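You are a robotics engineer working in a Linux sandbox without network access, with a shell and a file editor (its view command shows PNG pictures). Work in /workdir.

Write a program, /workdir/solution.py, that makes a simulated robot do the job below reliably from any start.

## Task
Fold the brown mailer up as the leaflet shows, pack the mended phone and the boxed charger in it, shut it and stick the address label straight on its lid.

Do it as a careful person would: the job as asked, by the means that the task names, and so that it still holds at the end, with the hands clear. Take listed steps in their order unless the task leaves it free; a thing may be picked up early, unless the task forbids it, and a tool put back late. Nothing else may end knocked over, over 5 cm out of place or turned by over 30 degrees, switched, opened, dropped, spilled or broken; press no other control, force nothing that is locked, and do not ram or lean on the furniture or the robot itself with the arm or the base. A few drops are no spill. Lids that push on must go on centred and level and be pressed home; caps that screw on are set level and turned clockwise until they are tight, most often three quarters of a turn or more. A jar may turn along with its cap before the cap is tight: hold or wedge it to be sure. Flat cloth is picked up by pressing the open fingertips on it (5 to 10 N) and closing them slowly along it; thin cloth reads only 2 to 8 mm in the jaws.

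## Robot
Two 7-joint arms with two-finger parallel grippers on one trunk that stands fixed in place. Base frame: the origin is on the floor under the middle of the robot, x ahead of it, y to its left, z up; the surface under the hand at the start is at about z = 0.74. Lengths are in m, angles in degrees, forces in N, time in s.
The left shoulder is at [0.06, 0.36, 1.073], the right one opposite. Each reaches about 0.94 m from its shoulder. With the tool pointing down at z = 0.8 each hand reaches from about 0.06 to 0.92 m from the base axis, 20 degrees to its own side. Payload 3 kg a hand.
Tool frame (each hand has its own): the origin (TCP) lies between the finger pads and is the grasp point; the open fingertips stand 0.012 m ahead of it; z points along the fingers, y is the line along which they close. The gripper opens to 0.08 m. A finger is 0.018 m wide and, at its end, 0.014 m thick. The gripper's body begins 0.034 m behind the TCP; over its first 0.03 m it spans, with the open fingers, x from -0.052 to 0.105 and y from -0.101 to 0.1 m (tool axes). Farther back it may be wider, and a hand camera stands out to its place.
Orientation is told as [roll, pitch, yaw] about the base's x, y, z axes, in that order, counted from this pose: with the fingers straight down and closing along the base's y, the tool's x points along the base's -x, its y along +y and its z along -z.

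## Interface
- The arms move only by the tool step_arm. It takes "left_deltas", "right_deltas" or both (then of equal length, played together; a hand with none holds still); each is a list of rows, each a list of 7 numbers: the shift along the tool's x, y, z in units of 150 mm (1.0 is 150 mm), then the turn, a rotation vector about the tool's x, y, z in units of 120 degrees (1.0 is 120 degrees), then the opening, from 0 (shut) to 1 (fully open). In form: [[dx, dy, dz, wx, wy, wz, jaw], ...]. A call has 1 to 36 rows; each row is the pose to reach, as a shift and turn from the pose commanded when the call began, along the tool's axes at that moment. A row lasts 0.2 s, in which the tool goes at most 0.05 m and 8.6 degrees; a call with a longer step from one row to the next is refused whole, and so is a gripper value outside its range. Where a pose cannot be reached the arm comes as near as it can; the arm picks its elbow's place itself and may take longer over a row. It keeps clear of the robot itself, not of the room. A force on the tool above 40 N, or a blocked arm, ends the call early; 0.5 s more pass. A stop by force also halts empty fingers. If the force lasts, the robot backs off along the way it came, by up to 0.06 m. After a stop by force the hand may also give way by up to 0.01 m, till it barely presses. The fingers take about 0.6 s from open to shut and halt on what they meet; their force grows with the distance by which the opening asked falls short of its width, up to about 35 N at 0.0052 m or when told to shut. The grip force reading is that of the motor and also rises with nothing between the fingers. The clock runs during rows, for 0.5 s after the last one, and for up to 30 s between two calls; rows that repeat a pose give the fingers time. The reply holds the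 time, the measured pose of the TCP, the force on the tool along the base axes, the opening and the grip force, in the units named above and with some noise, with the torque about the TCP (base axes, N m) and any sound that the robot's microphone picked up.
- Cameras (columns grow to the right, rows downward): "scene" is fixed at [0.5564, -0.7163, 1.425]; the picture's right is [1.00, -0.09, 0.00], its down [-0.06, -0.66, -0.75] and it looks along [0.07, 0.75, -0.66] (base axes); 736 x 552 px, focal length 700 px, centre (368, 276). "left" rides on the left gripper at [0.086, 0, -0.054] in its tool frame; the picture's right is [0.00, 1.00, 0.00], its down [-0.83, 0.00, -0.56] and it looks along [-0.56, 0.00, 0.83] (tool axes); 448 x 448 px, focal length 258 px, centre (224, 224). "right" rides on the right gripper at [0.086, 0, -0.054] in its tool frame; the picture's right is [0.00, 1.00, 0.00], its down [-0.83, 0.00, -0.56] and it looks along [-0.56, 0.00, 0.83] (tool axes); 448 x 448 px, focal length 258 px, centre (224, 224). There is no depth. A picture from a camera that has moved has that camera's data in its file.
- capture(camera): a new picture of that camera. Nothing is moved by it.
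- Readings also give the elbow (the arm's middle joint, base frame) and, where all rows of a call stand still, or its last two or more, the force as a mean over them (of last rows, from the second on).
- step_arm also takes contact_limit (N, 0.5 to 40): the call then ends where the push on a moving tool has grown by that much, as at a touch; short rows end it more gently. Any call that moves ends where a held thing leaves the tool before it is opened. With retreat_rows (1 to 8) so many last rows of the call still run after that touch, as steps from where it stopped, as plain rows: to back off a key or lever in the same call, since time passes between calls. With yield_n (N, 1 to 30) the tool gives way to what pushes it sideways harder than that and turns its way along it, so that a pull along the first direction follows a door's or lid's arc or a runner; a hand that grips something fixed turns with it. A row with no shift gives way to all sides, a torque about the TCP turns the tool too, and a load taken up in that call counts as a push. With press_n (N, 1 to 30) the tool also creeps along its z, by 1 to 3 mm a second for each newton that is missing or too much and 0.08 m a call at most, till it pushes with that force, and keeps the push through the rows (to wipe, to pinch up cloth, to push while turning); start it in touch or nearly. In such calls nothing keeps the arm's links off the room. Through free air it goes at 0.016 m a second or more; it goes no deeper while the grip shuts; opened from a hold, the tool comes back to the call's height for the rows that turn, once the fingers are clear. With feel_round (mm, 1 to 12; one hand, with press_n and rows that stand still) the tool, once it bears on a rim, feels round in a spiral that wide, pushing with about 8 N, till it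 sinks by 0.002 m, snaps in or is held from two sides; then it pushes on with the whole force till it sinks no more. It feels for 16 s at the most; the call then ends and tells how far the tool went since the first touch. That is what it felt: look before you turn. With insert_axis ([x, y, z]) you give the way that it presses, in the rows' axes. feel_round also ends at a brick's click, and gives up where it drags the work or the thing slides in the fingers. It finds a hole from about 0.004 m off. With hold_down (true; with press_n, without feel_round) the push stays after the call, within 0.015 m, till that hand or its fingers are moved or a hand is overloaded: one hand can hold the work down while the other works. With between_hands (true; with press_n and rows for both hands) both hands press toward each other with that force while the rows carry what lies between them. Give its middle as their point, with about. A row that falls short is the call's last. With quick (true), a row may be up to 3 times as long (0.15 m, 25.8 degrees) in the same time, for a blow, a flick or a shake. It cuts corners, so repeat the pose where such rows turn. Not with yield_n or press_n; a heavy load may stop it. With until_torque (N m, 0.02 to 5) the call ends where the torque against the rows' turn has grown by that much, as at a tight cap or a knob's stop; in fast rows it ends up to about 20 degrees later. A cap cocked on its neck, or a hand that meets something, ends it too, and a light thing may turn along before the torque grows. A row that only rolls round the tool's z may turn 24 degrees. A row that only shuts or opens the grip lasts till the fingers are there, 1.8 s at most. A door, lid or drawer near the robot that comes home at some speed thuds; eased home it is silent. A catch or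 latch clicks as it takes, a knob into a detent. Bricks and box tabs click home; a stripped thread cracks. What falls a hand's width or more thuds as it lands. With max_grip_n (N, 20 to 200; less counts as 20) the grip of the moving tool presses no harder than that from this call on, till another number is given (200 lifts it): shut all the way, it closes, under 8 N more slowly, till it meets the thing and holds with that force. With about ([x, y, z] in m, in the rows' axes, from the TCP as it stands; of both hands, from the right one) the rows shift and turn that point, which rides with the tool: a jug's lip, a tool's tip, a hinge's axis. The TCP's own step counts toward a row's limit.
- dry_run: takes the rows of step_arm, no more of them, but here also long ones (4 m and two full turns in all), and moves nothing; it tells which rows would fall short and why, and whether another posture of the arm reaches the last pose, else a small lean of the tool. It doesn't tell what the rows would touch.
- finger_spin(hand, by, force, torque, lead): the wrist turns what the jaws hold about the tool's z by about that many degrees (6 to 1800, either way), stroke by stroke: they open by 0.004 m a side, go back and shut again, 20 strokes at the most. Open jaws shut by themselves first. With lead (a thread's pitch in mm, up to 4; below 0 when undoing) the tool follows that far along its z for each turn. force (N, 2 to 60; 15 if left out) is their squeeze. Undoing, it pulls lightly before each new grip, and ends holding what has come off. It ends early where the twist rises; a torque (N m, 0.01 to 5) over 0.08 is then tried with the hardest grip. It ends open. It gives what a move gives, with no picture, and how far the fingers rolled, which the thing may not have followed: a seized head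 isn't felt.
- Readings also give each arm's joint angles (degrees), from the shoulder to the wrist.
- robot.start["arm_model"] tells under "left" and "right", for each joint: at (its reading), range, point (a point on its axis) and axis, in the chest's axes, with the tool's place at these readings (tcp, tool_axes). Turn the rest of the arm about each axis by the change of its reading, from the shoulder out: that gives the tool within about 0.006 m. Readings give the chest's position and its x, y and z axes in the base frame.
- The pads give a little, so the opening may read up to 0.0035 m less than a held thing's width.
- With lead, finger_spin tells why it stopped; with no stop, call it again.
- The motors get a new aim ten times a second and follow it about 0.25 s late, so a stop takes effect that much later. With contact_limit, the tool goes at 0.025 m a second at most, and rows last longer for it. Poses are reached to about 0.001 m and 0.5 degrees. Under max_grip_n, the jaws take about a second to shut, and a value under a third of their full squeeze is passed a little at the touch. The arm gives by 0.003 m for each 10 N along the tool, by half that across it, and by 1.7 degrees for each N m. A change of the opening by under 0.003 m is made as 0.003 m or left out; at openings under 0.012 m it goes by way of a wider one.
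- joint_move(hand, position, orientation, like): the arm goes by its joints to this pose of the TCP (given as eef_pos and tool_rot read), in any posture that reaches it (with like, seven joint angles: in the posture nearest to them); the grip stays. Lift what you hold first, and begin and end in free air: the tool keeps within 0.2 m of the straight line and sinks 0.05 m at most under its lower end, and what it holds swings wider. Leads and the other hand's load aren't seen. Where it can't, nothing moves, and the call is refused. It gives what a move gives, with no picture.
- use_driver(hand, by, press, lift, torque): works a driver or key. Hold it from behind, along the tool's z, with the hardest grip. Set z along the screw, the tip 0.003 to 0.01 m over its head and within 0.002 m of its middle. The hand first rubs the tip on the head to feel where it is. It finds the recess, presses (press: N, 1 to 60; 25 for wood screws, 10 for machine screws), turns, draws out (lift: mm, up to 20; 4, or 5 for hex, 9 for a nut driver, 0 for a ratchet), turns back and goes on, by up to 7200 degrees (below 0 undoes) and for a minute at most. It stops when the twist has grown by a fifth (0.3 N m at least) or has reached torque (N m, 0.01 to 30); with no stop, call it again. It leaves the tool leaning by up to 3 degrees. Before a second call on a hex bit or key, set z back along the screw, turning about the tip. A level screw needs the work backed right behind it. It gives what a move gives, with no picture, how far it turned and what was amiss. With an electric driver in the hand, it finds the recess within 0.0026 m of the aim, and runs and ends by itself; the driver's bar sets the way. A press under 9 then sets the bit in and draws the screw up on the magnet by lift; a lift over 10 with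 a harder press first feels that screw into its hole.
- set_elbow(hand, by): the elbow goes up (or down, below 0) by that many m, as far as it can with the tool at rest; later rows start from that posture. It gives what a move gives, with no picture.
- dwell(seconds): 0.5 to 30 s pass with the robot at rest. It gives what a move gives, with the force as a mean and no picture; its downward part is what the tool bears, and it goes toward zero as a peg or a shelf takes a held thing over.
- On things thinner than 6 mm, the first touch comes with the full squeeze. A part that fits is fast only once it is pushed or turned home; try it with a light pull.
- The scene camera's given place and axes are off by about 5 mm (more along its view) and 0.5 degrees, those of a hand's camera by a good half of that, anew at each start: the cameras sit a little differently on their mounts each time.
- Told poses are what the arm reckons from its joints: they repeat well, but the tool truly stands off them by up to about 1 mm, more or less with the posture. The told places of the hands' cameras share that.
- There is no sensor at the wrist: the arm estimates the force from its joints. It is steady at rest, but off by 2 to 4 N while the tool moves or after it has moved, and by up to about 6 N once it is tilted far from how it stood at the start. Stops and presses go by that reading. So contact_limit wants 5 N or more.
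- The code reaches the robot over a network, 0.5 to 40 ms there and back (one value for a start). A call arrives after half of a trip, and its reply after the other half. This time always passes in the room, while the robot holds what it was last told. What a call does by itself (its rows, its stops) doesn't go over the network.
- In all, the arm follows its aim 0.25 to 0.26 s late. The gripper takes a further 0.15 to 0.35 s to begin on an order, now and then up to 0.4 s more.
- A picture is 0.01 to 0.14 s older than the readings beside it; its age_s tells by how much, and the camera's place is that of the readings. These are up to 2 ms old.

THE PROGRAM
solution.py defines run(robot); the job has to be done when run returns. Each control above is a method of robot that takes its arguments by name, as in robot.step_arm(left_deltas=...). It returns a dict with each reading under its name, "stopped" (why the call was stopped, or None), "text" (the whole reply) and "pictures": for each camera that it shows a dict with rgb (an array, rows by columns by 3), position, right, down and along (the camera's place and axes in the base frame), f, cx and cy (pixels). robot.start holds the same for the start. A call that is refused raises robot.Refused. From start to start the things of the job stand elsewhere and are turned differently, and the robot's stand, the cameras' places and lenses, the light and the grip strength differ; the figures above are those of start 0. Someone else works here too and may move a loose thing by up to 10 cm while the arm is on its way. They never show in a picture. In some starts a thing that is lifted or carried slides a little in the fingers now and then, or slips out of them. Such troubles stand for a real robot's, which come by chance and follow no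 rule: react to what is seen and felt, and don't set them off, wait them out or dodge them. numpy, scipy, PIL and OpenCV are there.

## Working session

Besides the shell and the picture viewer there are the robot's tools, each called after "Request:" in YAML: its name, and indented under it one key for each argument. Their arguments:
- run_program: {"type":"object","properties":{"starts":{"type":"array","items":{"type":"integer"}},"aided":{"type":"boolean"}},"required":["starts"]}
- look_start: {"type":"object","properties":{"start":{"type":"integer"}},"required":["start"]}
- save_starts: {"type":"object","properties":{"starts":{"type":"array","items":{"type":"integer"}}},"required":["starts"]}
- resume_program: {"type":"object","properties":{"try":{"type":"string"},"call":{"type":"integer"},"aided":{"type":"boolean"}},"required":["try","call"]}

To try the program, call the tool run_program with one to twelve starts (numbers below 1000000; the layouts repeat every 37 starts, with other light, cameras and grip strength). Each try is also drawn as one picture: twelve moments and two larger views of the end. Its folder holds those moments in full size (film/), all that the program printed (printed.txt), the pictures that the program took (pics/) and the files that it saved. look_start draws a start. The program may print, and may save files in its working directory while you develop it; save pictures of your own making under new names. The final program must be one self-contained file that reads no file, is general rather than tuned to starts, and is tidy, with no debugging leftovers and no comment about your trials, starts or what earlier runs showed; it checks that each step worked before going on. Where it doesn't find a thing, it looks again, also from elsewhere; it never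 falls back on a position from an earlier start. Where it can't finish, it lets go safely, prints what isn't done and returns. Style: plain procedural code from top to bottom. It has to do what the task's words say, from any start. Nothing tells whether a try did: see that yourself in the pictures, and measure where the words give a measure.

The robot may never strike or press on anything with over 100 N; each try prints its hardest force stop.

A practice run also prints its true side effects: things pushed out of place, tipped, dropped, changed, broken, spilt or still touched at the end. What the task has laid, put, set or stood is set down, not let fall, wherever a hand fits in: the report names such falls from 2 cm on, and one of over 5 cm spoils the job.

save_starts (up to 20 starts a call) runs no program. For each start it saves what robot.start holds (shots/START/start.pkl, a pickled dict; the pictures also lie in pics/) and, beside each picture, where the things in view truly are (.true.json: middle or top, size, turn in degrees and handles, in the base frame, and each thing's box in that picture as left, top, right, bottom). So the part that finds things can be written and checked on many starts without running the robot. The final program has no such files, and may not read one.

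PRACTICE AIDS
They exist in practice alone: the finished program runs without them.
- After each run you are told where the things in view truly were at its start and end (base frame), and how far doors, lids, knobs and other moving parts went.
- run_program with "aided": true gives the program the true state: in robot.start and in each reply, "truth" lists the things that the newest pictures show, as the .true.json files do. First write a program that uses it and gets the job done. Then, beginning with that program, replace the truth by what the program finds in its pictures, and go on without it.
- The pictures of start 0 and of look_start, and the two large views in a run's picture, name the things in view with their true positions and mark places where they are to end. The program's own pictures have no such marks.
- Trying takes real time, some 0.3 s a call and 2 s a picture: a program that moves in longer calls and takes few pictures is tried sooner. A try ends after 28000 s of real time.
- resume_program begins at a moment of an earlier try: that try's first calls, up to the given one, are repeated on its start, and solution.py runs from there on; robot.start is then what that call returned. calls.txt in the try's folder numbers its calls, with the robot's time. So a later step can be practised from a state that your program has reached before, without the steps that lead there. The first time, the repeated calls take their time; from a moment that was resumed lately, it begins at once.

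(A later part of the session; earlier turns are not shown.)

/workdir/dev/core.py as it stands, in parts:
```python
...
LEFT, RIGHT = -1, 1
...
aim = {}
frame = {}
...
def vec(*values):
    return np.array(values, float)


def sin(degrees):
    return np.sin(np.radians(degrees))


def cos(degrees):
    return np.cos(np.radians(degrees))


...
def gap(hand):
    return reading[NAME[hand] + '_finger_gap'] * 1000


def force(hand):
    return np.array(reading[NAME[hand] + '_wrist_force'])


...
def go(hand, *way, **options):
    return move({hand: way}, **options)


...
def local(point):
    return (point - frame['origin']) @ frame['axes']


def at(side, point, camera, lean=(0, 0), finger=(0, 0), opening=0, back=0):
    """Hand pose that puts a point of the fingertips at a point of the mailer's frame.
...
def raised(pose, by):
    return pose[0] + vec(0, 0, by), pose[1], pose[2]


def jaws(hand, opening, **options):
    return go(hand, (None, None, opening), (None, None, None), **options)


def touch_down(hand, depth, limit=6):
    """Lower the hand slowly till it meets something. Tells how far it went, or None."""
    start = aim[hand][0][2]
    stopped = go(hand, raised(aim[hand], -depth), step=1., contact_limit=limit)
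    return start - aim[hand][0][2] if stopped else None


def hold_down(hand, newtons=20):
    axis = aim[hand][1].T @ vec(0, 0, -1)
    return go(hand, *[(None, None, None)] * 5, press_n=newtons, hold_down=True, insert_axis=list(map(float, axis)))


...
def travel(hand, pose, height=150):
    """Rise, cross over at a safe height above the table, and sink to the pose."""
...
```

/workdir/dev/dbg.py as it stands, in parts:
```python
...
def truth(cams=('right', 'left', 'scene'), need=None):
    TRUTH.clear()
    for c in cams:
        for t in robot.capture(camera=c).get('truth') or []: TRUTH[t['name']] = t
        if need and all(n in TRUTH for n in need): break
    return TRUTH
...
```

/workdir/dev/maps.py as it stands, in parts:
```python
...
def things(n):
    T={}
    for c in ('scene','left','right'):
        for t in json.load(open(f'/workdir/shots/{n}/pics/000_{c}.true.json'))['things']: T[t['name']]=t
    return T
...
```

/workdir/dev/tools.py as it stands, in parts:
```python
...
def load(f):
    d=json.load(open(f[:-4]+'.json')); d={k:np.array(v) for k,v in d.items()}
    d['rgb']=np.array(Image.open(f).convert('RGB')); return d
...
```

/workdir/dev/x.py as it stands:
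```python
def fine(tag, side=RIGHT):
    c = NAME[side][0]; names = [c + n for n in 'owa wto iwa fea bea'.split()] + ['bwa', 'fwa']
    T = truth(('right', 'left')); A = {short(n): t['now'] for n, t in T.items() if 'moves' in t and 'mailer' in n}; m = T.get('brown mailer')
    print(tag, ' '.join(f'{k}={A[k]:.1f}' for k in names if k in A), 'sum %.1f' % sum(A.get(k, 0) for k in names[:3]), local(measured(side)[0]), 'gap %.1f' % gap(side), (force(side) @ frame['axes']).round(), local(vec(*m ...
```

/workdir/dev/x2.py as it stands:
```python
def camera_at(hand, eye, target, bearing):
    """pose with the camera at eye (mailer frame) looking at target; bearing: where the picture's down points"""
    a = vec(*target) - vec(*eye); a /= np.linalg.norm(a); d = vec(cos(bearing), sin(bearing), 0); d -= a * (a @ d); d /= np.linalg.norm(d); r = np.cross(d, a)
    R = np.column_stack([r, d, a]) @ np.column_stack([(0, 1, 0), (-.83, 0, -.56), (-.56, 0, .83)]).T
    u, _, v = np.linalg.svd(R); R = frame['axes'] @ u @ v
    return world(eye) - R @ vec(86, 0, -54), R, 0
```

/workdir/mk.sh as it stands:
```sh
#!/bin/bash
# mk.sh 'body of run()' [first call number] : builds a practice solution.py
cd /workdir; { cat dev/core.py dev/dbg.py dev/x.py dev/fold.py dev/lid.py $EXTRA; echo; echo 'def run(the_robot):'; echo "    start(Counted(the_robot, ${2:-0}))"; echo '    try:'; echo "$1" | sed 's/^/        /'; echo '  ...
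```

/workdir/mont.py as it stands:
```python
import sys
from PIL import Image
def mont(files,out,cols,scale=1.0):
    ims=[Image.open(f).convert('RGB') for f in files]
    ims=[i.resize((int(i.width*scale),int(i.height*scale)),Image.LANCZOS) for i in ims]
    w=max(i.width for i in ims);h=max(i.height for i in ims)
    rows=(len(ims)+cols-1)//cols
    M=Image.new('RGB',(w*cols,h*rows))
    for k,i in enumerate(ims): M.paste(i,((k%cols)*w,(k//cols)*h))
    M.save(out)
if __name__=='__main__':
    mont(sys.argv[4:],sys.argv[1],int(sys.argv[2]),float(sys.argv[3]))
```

```bash
cd /workdir
python3 - <<'E'
import json
d=json.load(open('/workdir/shots/2/pics/000_scene.true.json')) if False else None
import glob
for f in glob.glob('/workdir/shots/2/pics/*.true.json'):
    d=json.load(open(f))
    L=d if isinstance(d,list) else [v for v in d.values() if isinstance(v,list)][0]
    for t in L:
        if 'label' in t['name'] : print(f[-22:],t)
E
EXTRA=dev/x2.py ./mk.sh "true_frame()
frame.update(origin=vec(684,-370,740), axes=spin(-94))
travel(RIGHT, camera_at(RIGHT,(0,-20,230),(0,0,75),-90),230); robot.capture(camera='right')
travel(RIGHT, camera_at(RIGHT,(-20,-150,120),(0,-20,70),-90),230); robot.capture(camera='right')
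travel(RIGHT, camera_at(RIGHT,(140,-70,105),(0,-20,70),0),230); robot.capture(camera='right'); robot.capture(camera='scene')
print(truth(need=['address label'])['address label'])" 595
```

```text
cs/000_scene.true.json {'name': 'address label', 'centre': [0.684, -0.37, 0.815], 'size': [0.058, 0.076, 0.0], 'yaw': -94.0, 'tilt': 0, 'foot_top_z': [0.815, 0.816], 'box': [346, 189, 392, 208]}
cs/000_scene.true.json {'name': 'label feeder', 'centre': [0.729, -0.374, 0.777], 'size': [0.12, 0.118, 0.075], 'yaw': -94.0, 'tilt': 0, 'foot_top_z': [0.74, 0.815], 'box': [311, 178, 387, 242]}
cs/000_right.true.json {'name': 'address label', 'centre': [0.684, -0.37, 0.815], 'size': [0.058, 0.076, 0.0], 'yaw': -94.0, 'tilt': 0, 'foot_top_z': [0.815, 0.816], 'box': [175, 197, 217, 242]}
cs/000_right.true.json {'name': 'label feeder', 'centre': [0.729, -0.374, 0.777], 'size': [0.12, 0.118, 0.075], 'yaw': -94.0, 'tilt': 0, 'foot_top_z': [0.74, 0.815], 'box': [155, 192, 236, 272]}
ics/000_left.true.json {'name': 'address label', 'centre': [0.684, -0.37, 0.815], 'size': [0.058, 0.076, 0.0], 'yaw': -94.0, 'tilt': 0, 'foot_top_z': [0.815, 0.816]}
ics/000_left.true.json {'name': 'label feeder', 'centre': [0.729, -0.374, 0.777], 'size': [0.12, 0.118, 0.075], 'yaw': -94.0, 'tilt': 0, 'foot_top_z': [0.74, 0.815]}
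```

Request:
resume_program:
  try: "050_start2"
  call: 595
  aided: true

```text
start 2: the program ran to its end; ended at 721 s after 12 calls; force stops 1, the hardest at 40 N; side effects: none; picture: runs/051_start2/film.png
truly, at the start (base frame, m): brown mailer middle [0.515, -0.114, 0.741], turned -87.0 degrees; mended phone middle [0.464, 0.164, 0.748], turned -140.0 degrees; brown mailer inside top [0.519, -0.114, 0.743], turned -87.0 degrees; boxed charger middle [0.675, 0.098, 0.749], turned -34.0 degrees; address label middle [0.684, -0.37, 0.815], turned -94.0 degrees; brown mailer right inner wall middle [0.524, -0.298, 0.741], turned to -0.0 degrees (shut 90.0, open 0.0); brown mailer right wall top middle [0.522, -0.266, 0.741], turned to -0.0 degrees (shut 90.0, open 0.0); brown mailer right outer wall middle [0.521, -0.234, 0.741], turned to -0.0 degrees (shut 90.0, open 0.0); label feeder middle [0.729, -0.374, 0.777], turned -94.0 degrees; brown mailer right back ear middle [0.599, -0.22, 0.741], turned to 0.0 degrees (shut 90.0, open 0.0); keypad middle [0.615, 0.37, 0.756], turned -90.0 degrees; brown mailer right front ear middle [0.441, -0.228, 0.741], turned to -0.0 degrees (shut 90.0, open 0.0); brown mailer right lid wing middle [0.68, -0.207, 0.741], turned to 0.0 degrees (shut 90.0, open 0.0); brown mailer left lid wing middle [0.67, -0.006, 0.741], turned to 0.0 degrees (shut 90.0, open 0.0); brown mailer left inner wall middle [0.507, 0.07, 0.741], turned to -0.0 degrees (shut 90.0, open 0.0); brown mailer left back ear middle [0.589, -0.001, 0.741], turned to 0.0 degrees (shut 90.0, open 0.0)
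truly, at the end (base frame, m): address label middle [0.684, -0.37, 0.815], turned -94.0 degrees; label feeder middle [0.729, -0.374, 0.777], turned -94.0 degrees; brown mailer left wall top middle [0.544, -0.051, 0.8], turned to 86.3 degrees (shut 90.0, open 0.0); brown mailer left outer wall middle [0.544, -0.047, 0.771], turned to 89.6 degrees (shut 90.0, open 0.0); brown mailer left lid wing middle [0.544, -0.058, 0.778], turned to 87.7 degrees (shut 90.0, open 0.0); brown mailer lid middle [0.541, -0.138, 0.799], turned to 89.7 degrees (shut 90.0, open 0.0); brown mailer tuck flap middle [0.492, -0.136, 0.773], turned to 89.9 degrees (shut 90.0, open 0.0); brown mailer front wall middle [0.489, -0.136, 0.77], turned to 89.3 degrees (shut 90.0, open 0.0); brown mailer back wall middle [0.591, -0.141, 0.771], turned to 91.1 degrees (shut 90.0, open 0.0); leaflet middle [0.909, -0.186, 0.873], turned -91.0 degrees
truly, parts that move: brown mailer right inner wall turns from 90 (shut) to 0 (open) degrees: -0 at the start, -0 to 97.1 on the way, 97.1 at the end; brown mailer right wall top turns from 90 (shut) to 0 (open) degrees: -0 at the start, -0 to 83.3 on the way, 83.3 at the end; brown mailer right outer wall turns from 90 (shut) to 0 (open) degrees: -0 at the start, -0 to 89.6 on the way, 89.6 at the end; brown mailer right back ear turns from 90 (shut) to 0 (open) degrees: 0 at the start, 0 to 0 on the way, 0 at the end; brown mailer right front ear turns from 90 (shut) to 0 (open) degrees: -0 at the start, -0 to -0 on the way, -0 at the end; brown mailer right lid wing turns from 90 (shut) to 0 (open) degrees: 0 at the start, 0 to 97.4 on the way, 87.7 at the end; brown mailer left lid wing turns from 90 (shut) to 0 (open) degrees: 0 at the start, 0 to 97.9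 on the way, 87.7 at the end; brown mailer left inner wall turns from 90 (shut) to 0 (open) degrees: -0 at the start, -0 to -0 on the way, -0 at the end
   (mailer unseen)
   STOP stopped in row 7 (right hand): the force on the tool passed its limit at 40
stopped: bwa=91 fwa=89 llwi=88 lowa=90 lwto=86 li=90 tfl=90 |  | R[-4  2 -3] sw 55 -54  
TROUBLE stopped in row 7 (right hand): the force on the tool passed
```

```bash
cd /workdir && ls runs/051_start2/pics | grep png; f=$(ls runs/051_start2/pics/*right.png); python3 mont.py view/a.png 3 1.3 $f
```

```text
652_left.png
653_right.png
654_left.png
655_scene.png
659_right.png
663_right.png
664_left.png
```

View /workdir/view/a.png

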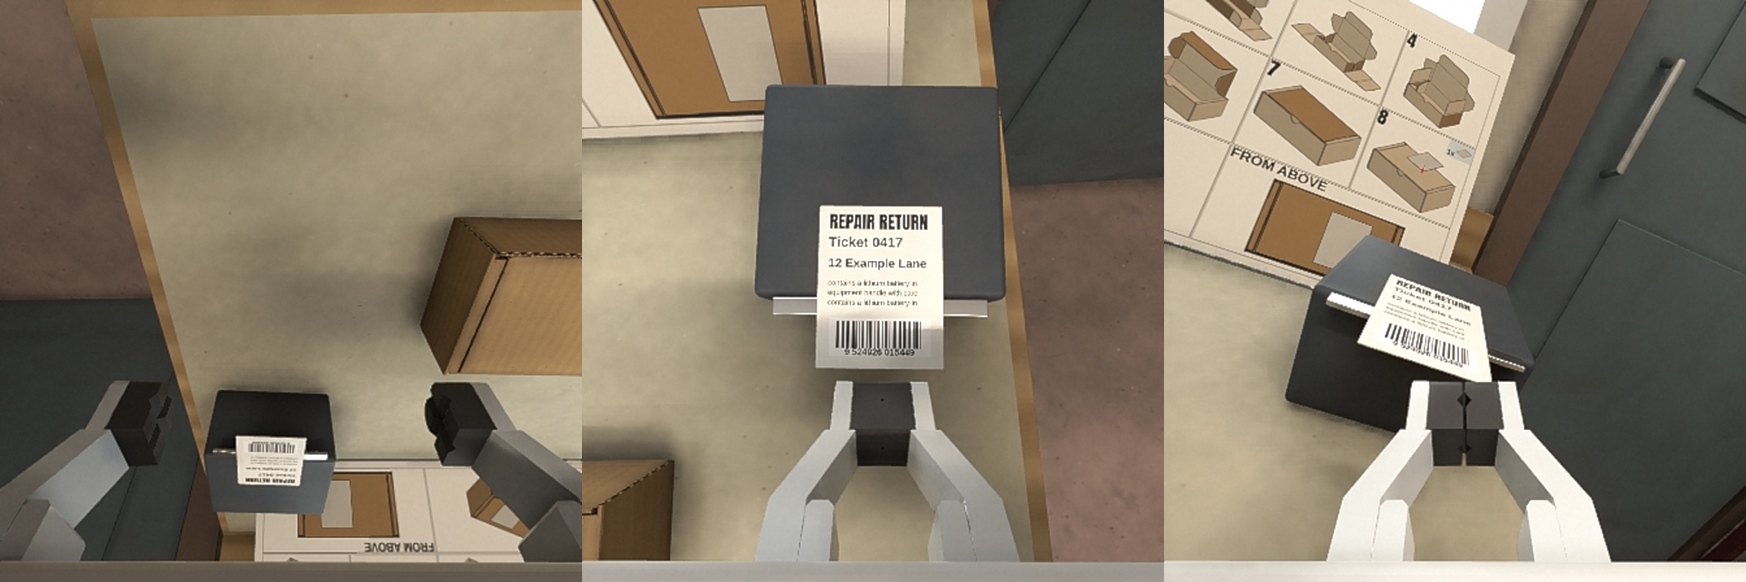

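```bash
cd /workdir && cat > dev/label.py <<'E'


def lstate(tag, cams=('right', 'left')):
    t = truth(cams).get('address label')
    print(tag, t and (local(vec(*t['centre']) * 1000).round(1), t['yaw'], t['tilt'], t['foot_top_z'], t['size']), 'gap %.1f' % gap(RIGHT), (force(RIGHT) @ frame['axes']).round(1), (force(LEFT) @ frame['axes']).round(1))


def take_label(tilt=55):
    def holding(y, z=0, opening=0):
        return at(RIGHT, (0, y - 38, 75.3 + z), 0, (tilt, -90), opening=opening)
    travel(RIGHT, holding(-25, 0, 22), 170)
    go(RIGHT, holding(14, 0, 22), step=8)
    lstate('open')
    jaws(RIGHT, 0)
    lstate('shut')
    for s in (15, 35, 62, 90):
        go(RIGHT, holding(14 + s * (1 - sin(tilt)), s * cos(tilt)), step=3)
        lstate(f'peel {s}')
E
EXTRA="dev/x2.py dev/label.py" ./mk.sh "frame.update(origin=vec(684,-370,740), axes=spin(-94))
travel(LEFT, camera_at(LEFT,(-200,-20,200),(0,-10,80),180),260)
take_label()" 595
```

```text
(no output)
```

Request:
resume_program:
  try: "050_start2"
  call: 595
  aided: true

```text
start 2: the program ran to its end; ended at 726 s after 24 calls; force stops 0; side effects: parcel label is still touched; picture: runs/052_start2/film.png
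truly, at the start (base frame, m): brown mailer middle [0.515, -0.114, 0.741], turned -87.0 degrees; mended phone middle [0.464, 0.164, 0.748], turned -140.0 degrees; brown mailer inside top [0.519, -0.114, 0.743], turned -87.0 degrees; boxed charger middle [0.675, 0.098, 0.749], turned -34.0 degrees; address label middle [0.684, -0.37, 0.815], turned -94.0 degrees; brown mailer right inner wall middle [0.524, -0.298, 0.741], turned to -0.0 degrees (shut 90.0, open 0.0); brown mailer right wall top middle [0.522, -0.266, 0.741], turned to -0.0 degrees (shut 90.0, open 0.0); brown mailer right outer wall middle [0.521, -0.234, 0.741], turned to -0.0 degrees (shut 90.0, open 0.0); label feeder middle [0.729, -0.374, 0.777], turned -94.0 degrees; brown mailer right back ear middle [0.599, -0.22, 0.741], turned to 0.0 degrees (shut 90.0, open 0.0); keypad middle [0.615, 0.37, 0.756], turned -90.0 degrees; brown mailer right front ear middle [0.441, -0.228, 0.741], turned to -0.0 degrees (shut 90.0, open 0.0); brown mailer right lid wing middle [0.68, -0.207, 0.741], turned to 0.0 degrees (shut 90.0, open 0.0); brown mailer left lid wing middle [0.67, -0.006, 0.741], turned to 0.0 degrees (shut 90.0, open 0.0); brown mailer left inner wall middle [0.507, 0.07, 0.741], turned to -0.0 degrees (shut 90.0, open 0.0); brown mailer left back ear middle [0.589, -0.001, 0.741], turned to 0.0 degrees (shut 90.0, open 0.0)
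truly, at the end (base frame, m): address label middle [0.695, -0.372, 0.851], turned -95.0 degrees; label feeder middle [0.729, -0.374, 0.777], turned -94.0 degrees; brown mailer back wall middle [0.591, -0.141, 0.771], turned to 91.1 degrees (shut 90.0, open 0.0); brown mailer right wall top middle [0.537, -0.226, 0.8], turned to 83.3 degrees (shut 90.0, open 0.0); brown mailer right inner wall middle [0.537, -0.223, 0.772], turned to 97.1 degrees (shut 90.0, open 0.0); brown mailer right outer wall middle [0.537, -0.229, 0.771], turned to 89.6 degrees (shut 90.0, open 0.0); leaflet middle [0.909, -0.186, 0.873], turned -91.0 degrees
truly, parts that move: brown mailer right inner wall turns from 90 (shut) to 0 (open) degrees: -0 at the start, -0 to 97.1 on the way, 97.1 at the end; brown mailer right wall top turns from 90 (shut) to 0 (open) degrees: -0 at the start, -0 to 83.3 on the way, 83.3 at the end; brown mailer right outer wall turns from 90 (shut) to 0 (open) degrees: -0 at the start, -0 to 89.6 on the way, 89.6 at the end; brown mailer right back ear turns from 90 (shut) to 0 (open) degrees: 0 at the start, 0 to 0 on the way, 0 at the end; brown mailer right front ear turns from 90 (shut) to 0 (open) degrees: -0 at the start, -0 to -0 on the way, -0 at the end; brown mailer right lid wing turns from 90 (shut) to 0 (open) degrees: 0 at the start, 0 to 87.7 on the way, 87.7 at the end; brown mailer left lid wing turns from 90 (shut) to 0 (open) degrees: 0 at the start, 0 to 87.7 on the way, 87.7 at the end; brown mailer left inner wall turns from 90 (shut) to 0 (open) degrees: -0 at the start, -0 to -0 on the way, -0 at the end
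open (array([ 0.,  0., 75.]), -94.0, 0, [0.815, 0.816], [0.058, 0.076, 0.0]) gap 22.1 [-2.1 -1.1 -2.1] [-4.3 -3.   2.6]
shut (array([-0.1,  2. , 82. ]), -94.0, 0, [0.815, 0.828], [0.058, 0.076, 0.0]) gap 1.3 [-4.2  2.2 10.7] [-4.8 -2.1  3.6]
peel 15 (array([-0.1,  2. , 83. ]), -94.0, 3, [0.815, 0.832], [0.058, 0.076, 0.0]) gap 0.5 [-5.9 -1.7 -3.7] [-4.9 -2.2  3.6]
peel 35 (array([ 0.6,  5.1, 89. ]), -95.0, 20, [0.815, 0.843], [0.058, 0.076, 0.0]) gap 0.5 [-2.  -0.1 -3.1] [-5.4 -2.   3.6]
peel 62 (array([ 0.6,  6.1, 97. ]), -95.0, 35, [0.815, 0.859], [0.058, 0.076, 0.0]) gap 0.5 [-2.6 -0.2 -4. ] [-5.4 -2.3  3.6]
peel 90 (array([  1.2,  11.1, 111. ]), -95.0, 39, [0.827, 0.874], [0.058, 0.076, 0.0]) gap 0.5 [-3.3 -1.6 -3.2] [-4.9 -1.5  4. ]
```

```bash
cd /workdir && python3 mont.py view/a.png 6 0.6 $(ls runs/052_start2/pics/*right.png) $(ls runs/052_start2/pics/*left.png)
```

```text
(no output)
```

View /workdir/view/a.png

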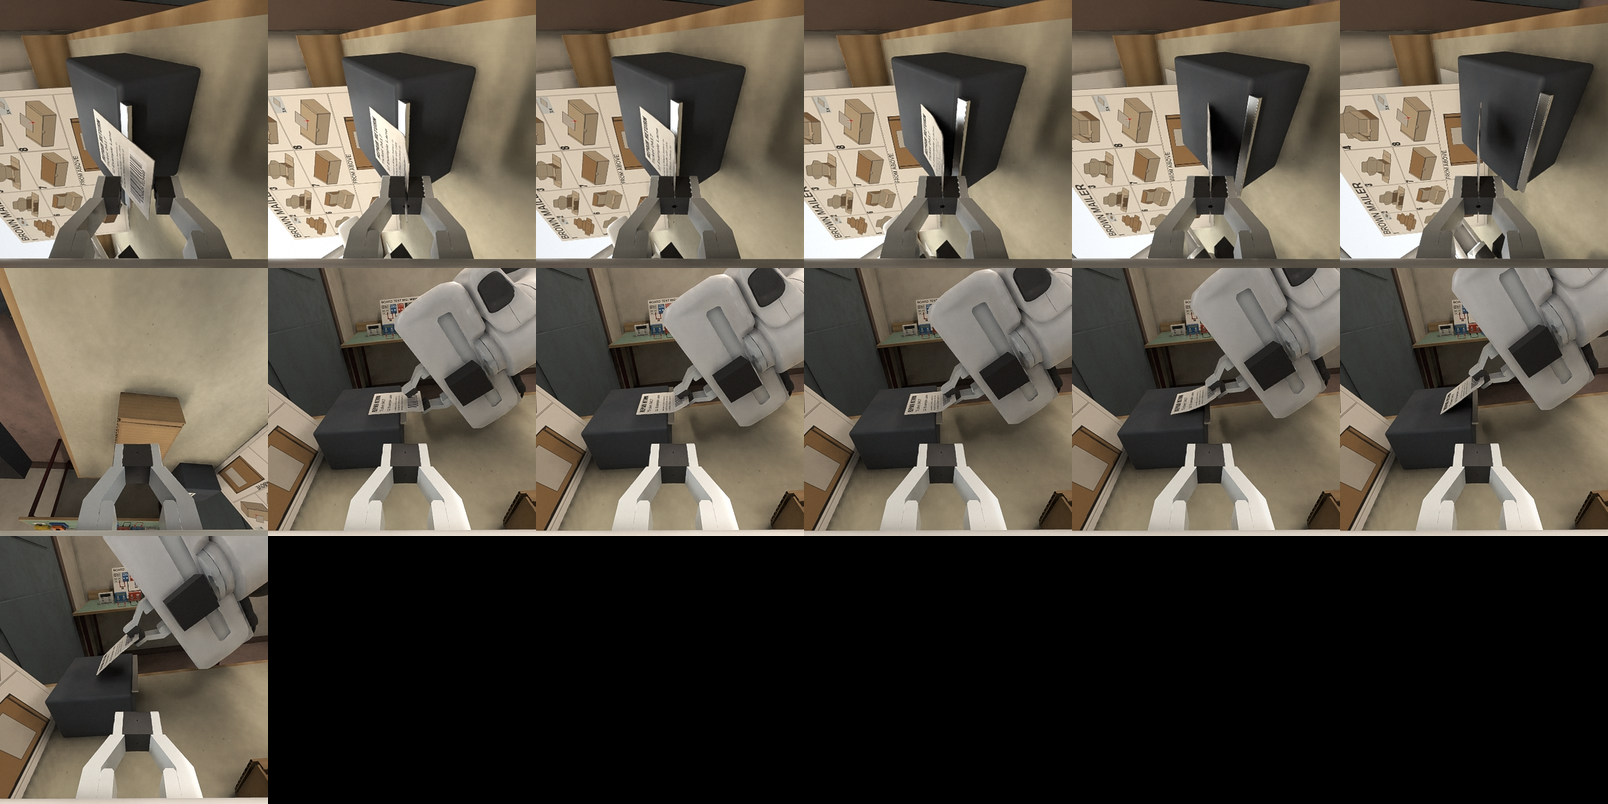

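```bash
cd /workdir
cat > dev/label.py <<'E'


def lstate(tag, cams=('right', 'left')):
    T = truth(cams); t = T.get('address label')
    print(tag, t and (local(vec(*t['centre']) * 1000).round(1), t['yaw'], t['tilt'], t['foot_top_z']), 'gap %.1f' % gap(RIGHT), (force(RIGHT) @ frame['axes']).round(), (force(LEFT) @ frame['axes']).round(), 'lid', T.get('brown mailer lid', {}).get('now'))


def take_label(tilt=55):
    def holding(y, z=0, opening=0):
        return at(RIGHT, (0, y - 38, 79.5 + z), 0, (tilt, -90), opening=opening)
    travel(RIGHT, holding(-25, -2, 26), 170)
    go(RIGHT, holding(15, -2, 26), holding(15, 0, 26), step=8)
    jaws(RIGHT, 0)
    lstate('shut')
    go(RIGHT, holding(15 + 90 * (1 - sin(tilt)), 90 * cos(tilt)), step=4)
    lstate('peeled')


def lay_label(tilt=55):
    def holding(laid, opening=0, by=(0, 0, 0)):
        return at(RIGHT, vec(22, 40 - laid - (62 - laid) * sin(tilt), 62 + (62 - laid) * cos(tilt)) + by, 0, (tilt, -90), opening=opening)
    def presser(y, z):
        return at(LEFT, (-22, y, z), 60, (35, 60), (9, 0))
    travel(RIGHT, holding(0, 0, (0, 2, 14)), 190)
    lstate('above')
    go(RIGHT, holding(0, 0, (0, 1, 3)), holding(5), holding(38), step=2)
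    lstate('laid')
    travel(LEFT, presser(27, 72), 190)
    print('   touch', touch_down(LEFT, 22, 6))
    hold_down(LEFT, 10)
    lstate('pressed')
    go(RIGHT, holding(38, 8, (0, 0, 2)), (None, None, None), (None, None, None))
    lstate('opened')
    go(RIGHT, holding(38, 8, (0, -12, 1)), step=2)
    lstate('back')
    go(RIGHT, holding(38, 8, (0, -35, 1)), step=2)
    lstate('free')
    go(RIGHT, holding(38, 8, (60, -45, 80)))
    down = list(map(float, aim[LEFT][1].T @ vec(0, 0, -1)))
    go(LEFT, (aim[LEFT][0] + frame['axes'] @ vec(0, -58, -3), None, None), step=3, press_n=8, insert_axis=down)
    lstate('wiped')
    go(LEFT, raised(aim[LEFT], 90), step=10)
    lstate('end')
E
EXTRA="dev/x2.py dev/label.py" ./mk.sh "true_frame(); box = dict(frame)
frame.update(origin=vec(684,-370,740), axes=spin(-94))
take_label(); frame.update(box); mark('lay'); lay_label(); state('end')" 595
```

```text
(no output)
```

```bash
cd /workdir && sed -i 's/^        true_frame(); box = dict(frame)/        frame.update(origin=vec(540,-138.5,740), axes=spin(-92.3)); box = dict(frame)/' solution.py && tail -6 solution.py
```

```text
    start(Counted(the_robot, 595))
    try:
        frame.update(origin=vec(540,-138.5,740), axes=spin(-92.3)); box = dict(frame)
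        frame.update(origin=vec(684,-370,740), axes=spin(-94))
        take_label(); frame.update(box); mark('lay'); lay_label(); state('end')
    except Trouble as t: print("TROUBLE", t)
```

Request:
resume_program:
  try: "050_start2"
  call: 595
  aided: true

```text
start 2: the program ran to its end; ended at 752 s after 43 calls; force stops 0; side effects: none; picture: runs/053_start2/film.png
truly, at the start (base frame, m): brown mailer middle [0.515, -0.114, 0.741], turned -87.0 degrees; mended phone middle [0.464, 0.164, 0.748], turned -140.0 degrees; brown mailer inside top [0.519, -0.114, 0.743], turned -87.0 degrees; boxed charger middle [0.675, 0.098, 0.749], turned -34.0 degrees; address label middle [0.684, -0.37, 0.815], turned -94.0 degrees; brown mailer right inner wall middle [0.524, -0.298, 0.741], turned to -0.0 degrees (shut 90.0, open 0.0); brown mailer right wall top middle [0.522, -0.266, 0.741], turned to -0.0 degrees (shut 90.0, open 0.0); brown mailer right outer wall middle [0.521, -0.234, 0.741], turned to -0.0 degrees (shut 90.0, open 0.0); label feeder middle [0.729, -0.374, 0.777], turned -94.0 degrees; brown mailer right back ear middle [0.599, -0.22, 0.741], turned to 0.0 degrees (shut 90.0, open 0.0); keypad middle [0.615, 0.37, 0.756], turned -90.0 degrees; brown mailer right front ear middle [0.441, -0.228, 0.741], turned to -0.0 degrees (shut 90.0, open 0.0); brown mailer right lid wing middle [0.68, -0.207, 0.741], turned to 0.0 degrees (shut 90.0, open 0.0); brown mailer left lid wing middle [0.67, -0.006, 0.741], turned to 0.0 degrees (shut 90.0, open 0.0); brown mailer left inner wall middle [0.507, 0.07, 0.741], turned to -0.0 degrees (shut 90.0, open 0.0); brown mailer left back ear middle [0.589, -0.001, 0.741], turned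 to 0.0 degrees (shut 90.0, open 0.0)
truly, at the end (base frame, m): address label middle [0.503, -0.167, 0.8], turned -100.0 degrees; brown mailer lid middle [0.502, -0.144, 0.797], turned to 91.3 degrees (shut 90.0, open 0.0); brown mailer right wall top middle [0.486, -0.23, 0.8], turned to 82.6 degrees (shut 90.0, open 0.0); brown mailer right lid wing middle [0.489, -0.223, 0.776], turned to 87.7 degrees (shut 90.0, open 0.0); brown mailer right inner wall middle [0.487, -0.227, 0.772], turned to 97.7 degrees (shut 90.0, open 0.0); brown mailer right outer wall middle [0.486, -0.234, 0.771], turned to 89.6 degrees (shut 90.0, open 0.0); brown mailer back wall middle [0.552, -0.153, 0.771], turned to 91.3 degrees (shut 90.0, open 0.0); brown mailer tuck flap middle [0.453, -0.135, 0.769], turned to 88.2 degrees (shut 90.0, open 0.0); brown mailer front wall middle [0.45, -0.135, 0.77], turned to 89.1 degrees (shut 90.0, open 0.0); brown mailer left outer wall middle [0.517, -0.054, 0.771], turned to 89.6 degrees (shut 90.0, open 0.0); label feeder middle [0.729, -0.374, 0.777], turned -94.0 degrees; leaflet middle [0.909, -0.186, 0.873], turned -91.0 degrees
truly, parts that move: brown mailer right inner wall turns from 90 (shut) to 0 (open) degrees: -0 at the start, -0 to 97.7 on the way, 97.7 at the end; brown mailer right wall top turns from 90 (shut) to 0 (open) degrees: -0 at the start, -0 to 83.3 on the way, 82.6 at the end; brown mailer right outer wall turns from 90 (shut) to 0 (open) degrees: -0 at the start, -0 to 89.6 on the way, 89.6 at the end; brown mailer right back ear turns from 90 (shut) to 0 (open) degrees: 0 at the start, 0 to 0 on the way, 0 at the end; brown mailer right front ear turns from 90 (shut) to 0 (open) degrees: -0 at the start,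 -0 to 89.5 on the way, 89.5 at the end; brown mailer right lid wing turns from 90 (shut) to 0 (open) degrees: 0 at the start, 0 to 87.7 on the way, 87.7 at the end; brown mailer left lid wing turns from 90 (shut) to 0 (open) degrees: 0 at the start, 0 to 87.7 on the way, 87.7 at the end; brown mailer left inner wall turns from 90 (shut) to 0 (open) degrees: -0 at the start, -0 to 94.8 on the way, 94.8 at the end
shut (array([-0.2,  3. , 83. ]), -94.0, 0, [0.815, 0.831]) gap 0.5 [-1. -5.  6.] [ 1. -3. -0.] lid 89.7
peeled (array([  0.9,  15.1, 114. ]), -94.0, 39, [0.83, 0.878]) gap 0.5 [-3. -1. -5.] [ 1. -3. -0.] lid 89.7
== lay @605
above (array([22. , 12.9, 93. ]), -92.0, 40, [0.809, 0.857]) gap 0.5 [-3.  1. -1.] [-0. -2.  1.] lid 89.7
laid (array([22.1,  9.9, 72. ]), -92.0, 10, [0.801, 0.822]) gap 0.3 [-2. -1.  0.] [-1. -2.  1.] lid 89.7
   touch 10.392012458627278
pressed (array([23.1,  9.9, 71. ]), -92.0, 17, [0.8, 0.822]) gap 0.5 [-2.  2. -2.] [-3. -6. 11.] lid 91.5
opened (array([23.2,  8.9, 70. ]), -92.0, 17, [0.8, 0.82]) gap 8.6 [-3.  1. -2.] [-2. -5. 11.] lid 91.5
back (array([23.2,  6.9, 61. ]), -92.0, 3, [0.8, 0.803]) gap 8.6 [-3.  1. -2.] [-3. -5. 11.] lid 91.5
free (array([23.2,  6.9, 61. ]), -92.0, 3, [0.8, 0.803]) gap 8.6 [-2.  3. -2.] [-3. -5. 11.] lid 91.5
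wiped (array([ 29.9, -34.8,  60. ]), -100.0, 3, [0.797, 0.802]) gap 8.6 [-3. -0. -3.] [-1.  1.  8.] lid 91.3
end (array([ 30. , -35.8,  60. ]), -100.0, 3, [0.797, 0.802]) gap 8.6 [-3. -0. -3.] [-1. -3. -1.] lid 91.3
end: bwa=91 fwa=89 li=91 riwa=98 rlwi=88 rowa=90 rwto=83 tfl=88 |  | L[-1 -3 -1] R[-3  0 -3] sw 48 51
```

```bash
cd /workdir
cat dev/maps.py dev/tools.py dev/arm.py | head -120
```

```text
import sys,json,numpy as np,cv2; sys.path.insert(0,'/workdir/dev')
from tools import *; from sim import PAN
def things(n):
    T={}
    for c in ('scene','left','right'):
        for t in json.load(open(f'/workdir/shots/{n}/pics/000_{c}.true.json'))['things']: T[t['name']]=t
    return T
if __name__=='__main__':
  out=[];k=.0036
  ys=np.arange(.62,-.62,-k); xs=np.arange(1.1,.28,-k)
  for n in range(int(sys.argv[1]),int(sys.argv[2])):
    im=np.zeros((len(xs),len(ys),3),np.uint8)
    for c in ('left','right','scene'):
        C=load(f'/workdir/shots/{n}/pics/000_{c}.png')
        if c!='scene': C['rgb'][290:]=0
        a=rect(C,np.array([0,0,.74]),np.array([0,1.,0]),np.array([1.,0,0]),ys,xs); m=(a.sum(2)>0)&((im.sum(2)==0)); im[m]=a[m]
    im=im[...,::-1].copy(); px=lambda P:np.int32(np.c_[(.62-P[:,1])/k,(1.1-P[:,0])/k])
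    for nm,t in things(n).items():
        if 'size' not in t or 'centre' not in t: continue
        a=np.radians(t['yaw']);R=np.array([[np.cos(a),-np.sin(a)],[np.sin(a),np.cos(a)]])
        if nm=='brown mailer':
            for p in PAN.values():
                for q in p[4]: cv2.polylines(im,[px(np.array(q)@R.T/1000+t['centre'][:2])],1,(255,255,255))
        else: cv2.polylines(im,[px(np.array([(1,1),(1,-1),(-1,-1),(-1,1)])*t['size'][:2]/2@R.T+t['centre'][:2])],1,(0,255,0) if nm[:4] in('mend','boxe') else (0,255,255) if 'label' in nm else (255,0,255))
    cv2.putText(im,str(n),(3,15),0,.6,(0,0,255),2); out.append(im)
  out+=[out[0]*0]*(-len(out)%5); cv2.imwrite('/workdir/view/a.png',np.vstack([np.hstack(out[i:i+5]) for i in range(0,len(out),5)]))
import json,numpy as np,cv2
from PIL import Image
def load(f):
    d=json.load(open(f[:-4]+'.json')); d={k:np.array(v) for k,v in d.items()}
    d['rgb']=np.array(Image.open(f).convert('RGB')); return d
def proj(c,P):
    q=P-c['position']; z=q@c['along']
    return np.stack([c['cx']+c['f']*(q@c['right'])/z, c['cy']+c['f']*(q@c['down'])/z],-1)
def rect(c,o,ex,ey,xs,ys):
    X,Y=np.meshgrid(xs,ys); P=o+X[...,None]*ex+Y[...,None]*ey
    u=proj(c,P).astype(np.float32)-.5
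    return cv2.remap(c['rgb'],u[...,0],u[...,1],cv2.INTER_CUBIC)
import numpy as np, pickle
from scipy.spatial.transform import Rotation as Rot
from scipy.optimize import least_squares
M=pickle.load(open('/workdir/shots/2/start.pkl','rb'))['arm_model']
C=np.array([0,0,1.073])
def fk(h,q):
    m=M[h]; R=np.eye(3); t=np.zeros(3); pts=[]
    for a,p,ax,x in zip(m['at'],m['point'],m['axis'],q):
        p=np.array(p); pts.append(R@p+t+C); r=Rot.from_rotvec(np.array(ax)*np.radians(x-a)).as_matrix()
        t=t+R@(p-r@p); R=R@r
    return R@np.array(m['tcp'])+t+C, R@np.array(m['tool_axes']).T, np.array(pts)
def swivel(h,q):
    P=fk(h,q)[2]; s,e,w=P[0],P[3],P[4]; u=(w-s)/np.linalg.norm(w-s); up=np.array([0,0,1.])-u*u[2]; up/=np.linalg.norm(up); v=e-s
    return np.degrees(np.arctan2(v@np.cross(u,up),v@up))*(1 if h=='right' else -1)
def ik(h,p,R,sw,q0):
    def f(q):
        a,b,_=fk(h,q); return np.r_[(a-p)*1000,Rot.from_matrix(b@R.T).as_rotvec(degrees=True),swivel(h,q)-sw]
    r=least_squares(f,q0); return r.x,r.cost
```

```bash
cd /workdir && python3 - <<'E'
import sys; sys.path.insert(0,'dev')
from maps import *
names=set()
for n in range(37):
    T=things(n); f=lambda k:('%4.0f %4.0f %4.0f'%(T[k]['centre'][0]*1000,T[k]['centre'][1]*1000,T[k]['yaw'])) if k in T else '      -       '
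    o=[(k,T[k]) for k in T if not k.startswith(('brown','mended','boxed','address','label','leaflet'))]
    print('%2d'%n,'M',f('brown mailer'),'P',f('mended phone'),'C',f('boxed charger'),'L',f('address label'),'Lf',f('leaflet'),'z',T['brown mailer']['foot_top_z'][0], ' '.join('%s(%.0f,%.0f)'%(k[:3],t['centre'][0]*1000,t['centre'][1]*1000) for k,t in o))
print(T['leaflet'], [(k,t['size']) for k,t in o])
E
python3 dev/maps.py 0 20
```

```text
 0 M  581  -56  -66 P  752  208  139 C  518  295  -17 L  704 -329  -78 Lf       -        z 0.74 dis(510,420)
 1 M  560   35 -138 P  604  222 -102 C  828  197   37 L  502 -303  -93 Lf       -        z 0.74 ear(585,370)
 2 M  515 -114  -87 P  464  164 -140 C  675   98  -34 L  684 -370  -94 Lf       -        z 0.74 key(615,370)
 3 M  493  -96  -59 P  536  194 -104 C  756  147   36 L  648 -375  -91 Lf       -        z 0.74 key(615,320) ear(535,320)
 4 M  479   57  -85 P  520  332   98 C  719  254  -60 L  659 -254  -70 Lf       -        z 0.74 ear(535,470)
 5 M  569 -129 -129 P  561  184  136 C  758  176  -27 L  497 -406  -84 Lf       -        z 0.74 key(615,320)
 6 M  663 -154  -21 P  591  156 -174 C  694  200  155 L  570 -370  -98 Lf       -        z 0.74 dis(560,320) ear(635,320) key(715,320) par(660,365)
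 7 M  705  112  114 P  573  376   95 C  523  278  163 L  763 -244  -61 Lf       -        z 0.74 dis(560,470) ear(635,470)
 8 M  521  -92  -80 P  464  195 -169 C  599  167   50 L  651 -333 -117 Lf       -        z 0.74 key(615,320)
 9 M  587 -108 -101 P  550  211 -123 C  791  109   11 L  599 -434  -67 Lf       -        z 0.74 ear(635,320) dis(560,320) key(715,320) par(660,365) mai(580,415) fro(735,412)
10 M  496    0  -56 P  722  212 -109 C  458  260  118 L  598 -279  -62 Lf       -        z 0.74 ear(535,420) key(615,420) dis(460,420) par(560,465)
11 M  641 -198 -113 P  615  157  120 C  805   63  -88 L  761 -457  -76 Lf       -        z 0.74 dis(610,270)
12 M  510 -202 -103 P  502  123   77 C  673   49  115 L  524 -486  -55 Lf       -        z 0.74 
13 M  518 -164 -106 P  630  142    4 C  741   93  -91 L  653 -420  -95 Lf       -        z 0.74 key(615,320) ear(535,320) par(560,365)
14 M  500  -93  -85 P  491  188  144 C  694  146   28 L  701 -389 -119 Lf       -        z 0.74 dis(510,320) ear(585,320)
15 M  491   18 -120 P  665  235  -82 C  435  243   53 L  542 -293  -92 Lf       -        z 0.74 ear(485,370) key(565,370)
16 M  638  -45  170 P  582  139   95 C  761  146   29 L  642 -434  -72 Lf       -        z 0.74 key(665,320) ear(585,320)
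17 M  600  -88   37 P  447  191   84 C  698  138  164 L  570 -398  -98 Lf       -        z 0.74 ear(535,320) dis(460,320) key(615,320)
18 M  549 -123  -91 P  530  200 -121 C  804  152   55 L  672 -424  -76 Lf       -        z 0.74 dis(510,320) ear(585,320)
19 M  419 -113  -98 P  437  142  -76 C  646  107   30 L  384 -476  -97 Lf       -        z 0.74 
20 M  600 -148  117 P  465   88  127 C  725   44   47 L  502 -437  -90 Lf       -        z 0.74 
21 M  585  -81 -100 P  601  210   -7 C  777  155   23 L  720 -388  -74 Lf       -        z 0.74 
22 M  613 -180  -72 P  529  141 -110 C  673  165   78 L  497 -459  -59 Lf       -        z 0.74 dis(510,270) ear(585,270) key(665,270)
23 M  460  -89  -82 P  540  131   52 C  395  214  148 L  597 -350  -67 Lf       -        z 0.74 
24 M  636  -82   29 P  566  244 -115 C  696  248  -21 L  687 -350  -71 Lf       -        z 0.74 dis(560,370) ear(635,370) key(715,370)
25 M  455  -11  -70 P  656  228 -121 C  521  293   55 L  446 -300 -103 Lf       -        z 0.74 key(615,420)
26 M  609   14  -64 P  526  298  122 C  661  241  162 L  553 -334  -86 Lf       -        z 0.74 
27 M  489 -149  -89 P  512  135  -62 C  681   58  -14 L  649 -447 -117 Lf       -        z 0.74 ear(585,270)
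28 M  487  -43  145 P  451  185   45 C  723   81 -137 L  436 -397 -102 Lf       -        z 0.74 ear(535,320) dis(460,320) key(615,320)
29 M  490  -25 -120 P  575  267   94 C  696  195 -166 L  631 -298  -81 Lf       -        z 0.74 key(615,420) ear(535,420) dis(460,420)
30 M  532 -119 -138 P  541  147  173 C  809   85  -90 L  625 -474  -81 Lf       -        z 0.74 ear(535,270) key(615,270) dis(460,270) par(560,315) fro(635,362) mai(480,365)
31 M  613 -119  -64 P  519  198 -125 C  700  159   51 L  693 -425  -95 Lf       -        z 0.74 ear(585,320) key(665,320) dis(510,320) par(610,365) mai(530,415) fro(685,412)
32 M  554  -51 -104 P  550  257  -71 C  831  232  -56 L  710 -385  -63 Lf       -        z 0.74 ear(635,370) dis(560,370)
33 M  603  -95 -103 P  650  181   98 C  818   73    9 L  786 -457  -53 Lf       -        z 0.74 dis(560,270) ear(635,270) key(715,270) par(660,315) mai(580,365)
34 M  583   34  -90 P  657  289 -148 C  833  226   32 L  734 -276 -120 Lf       -        z 0.74 dis(610,420) ear(685,420) mai(630,515)
35 M  540   30 -145 P  479  270  -94 C  694  265   58 L  666 -348  -68 Lf       -        z 0.74 dis(460,370) ear(535,370) key(615,370) par(560,415) mai(480,465) fro(635,462)
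36 M  642 -189   38 P  750  185  -29 C  579  196    9 L  660 -398  -97 Lf       -        z 0.74 ear(585,320) key(665,320) dis(510,320)Traceback (most recent call last):
  File "<stdin>", line 8, in <module>
KeyError: 'leaflet'
```

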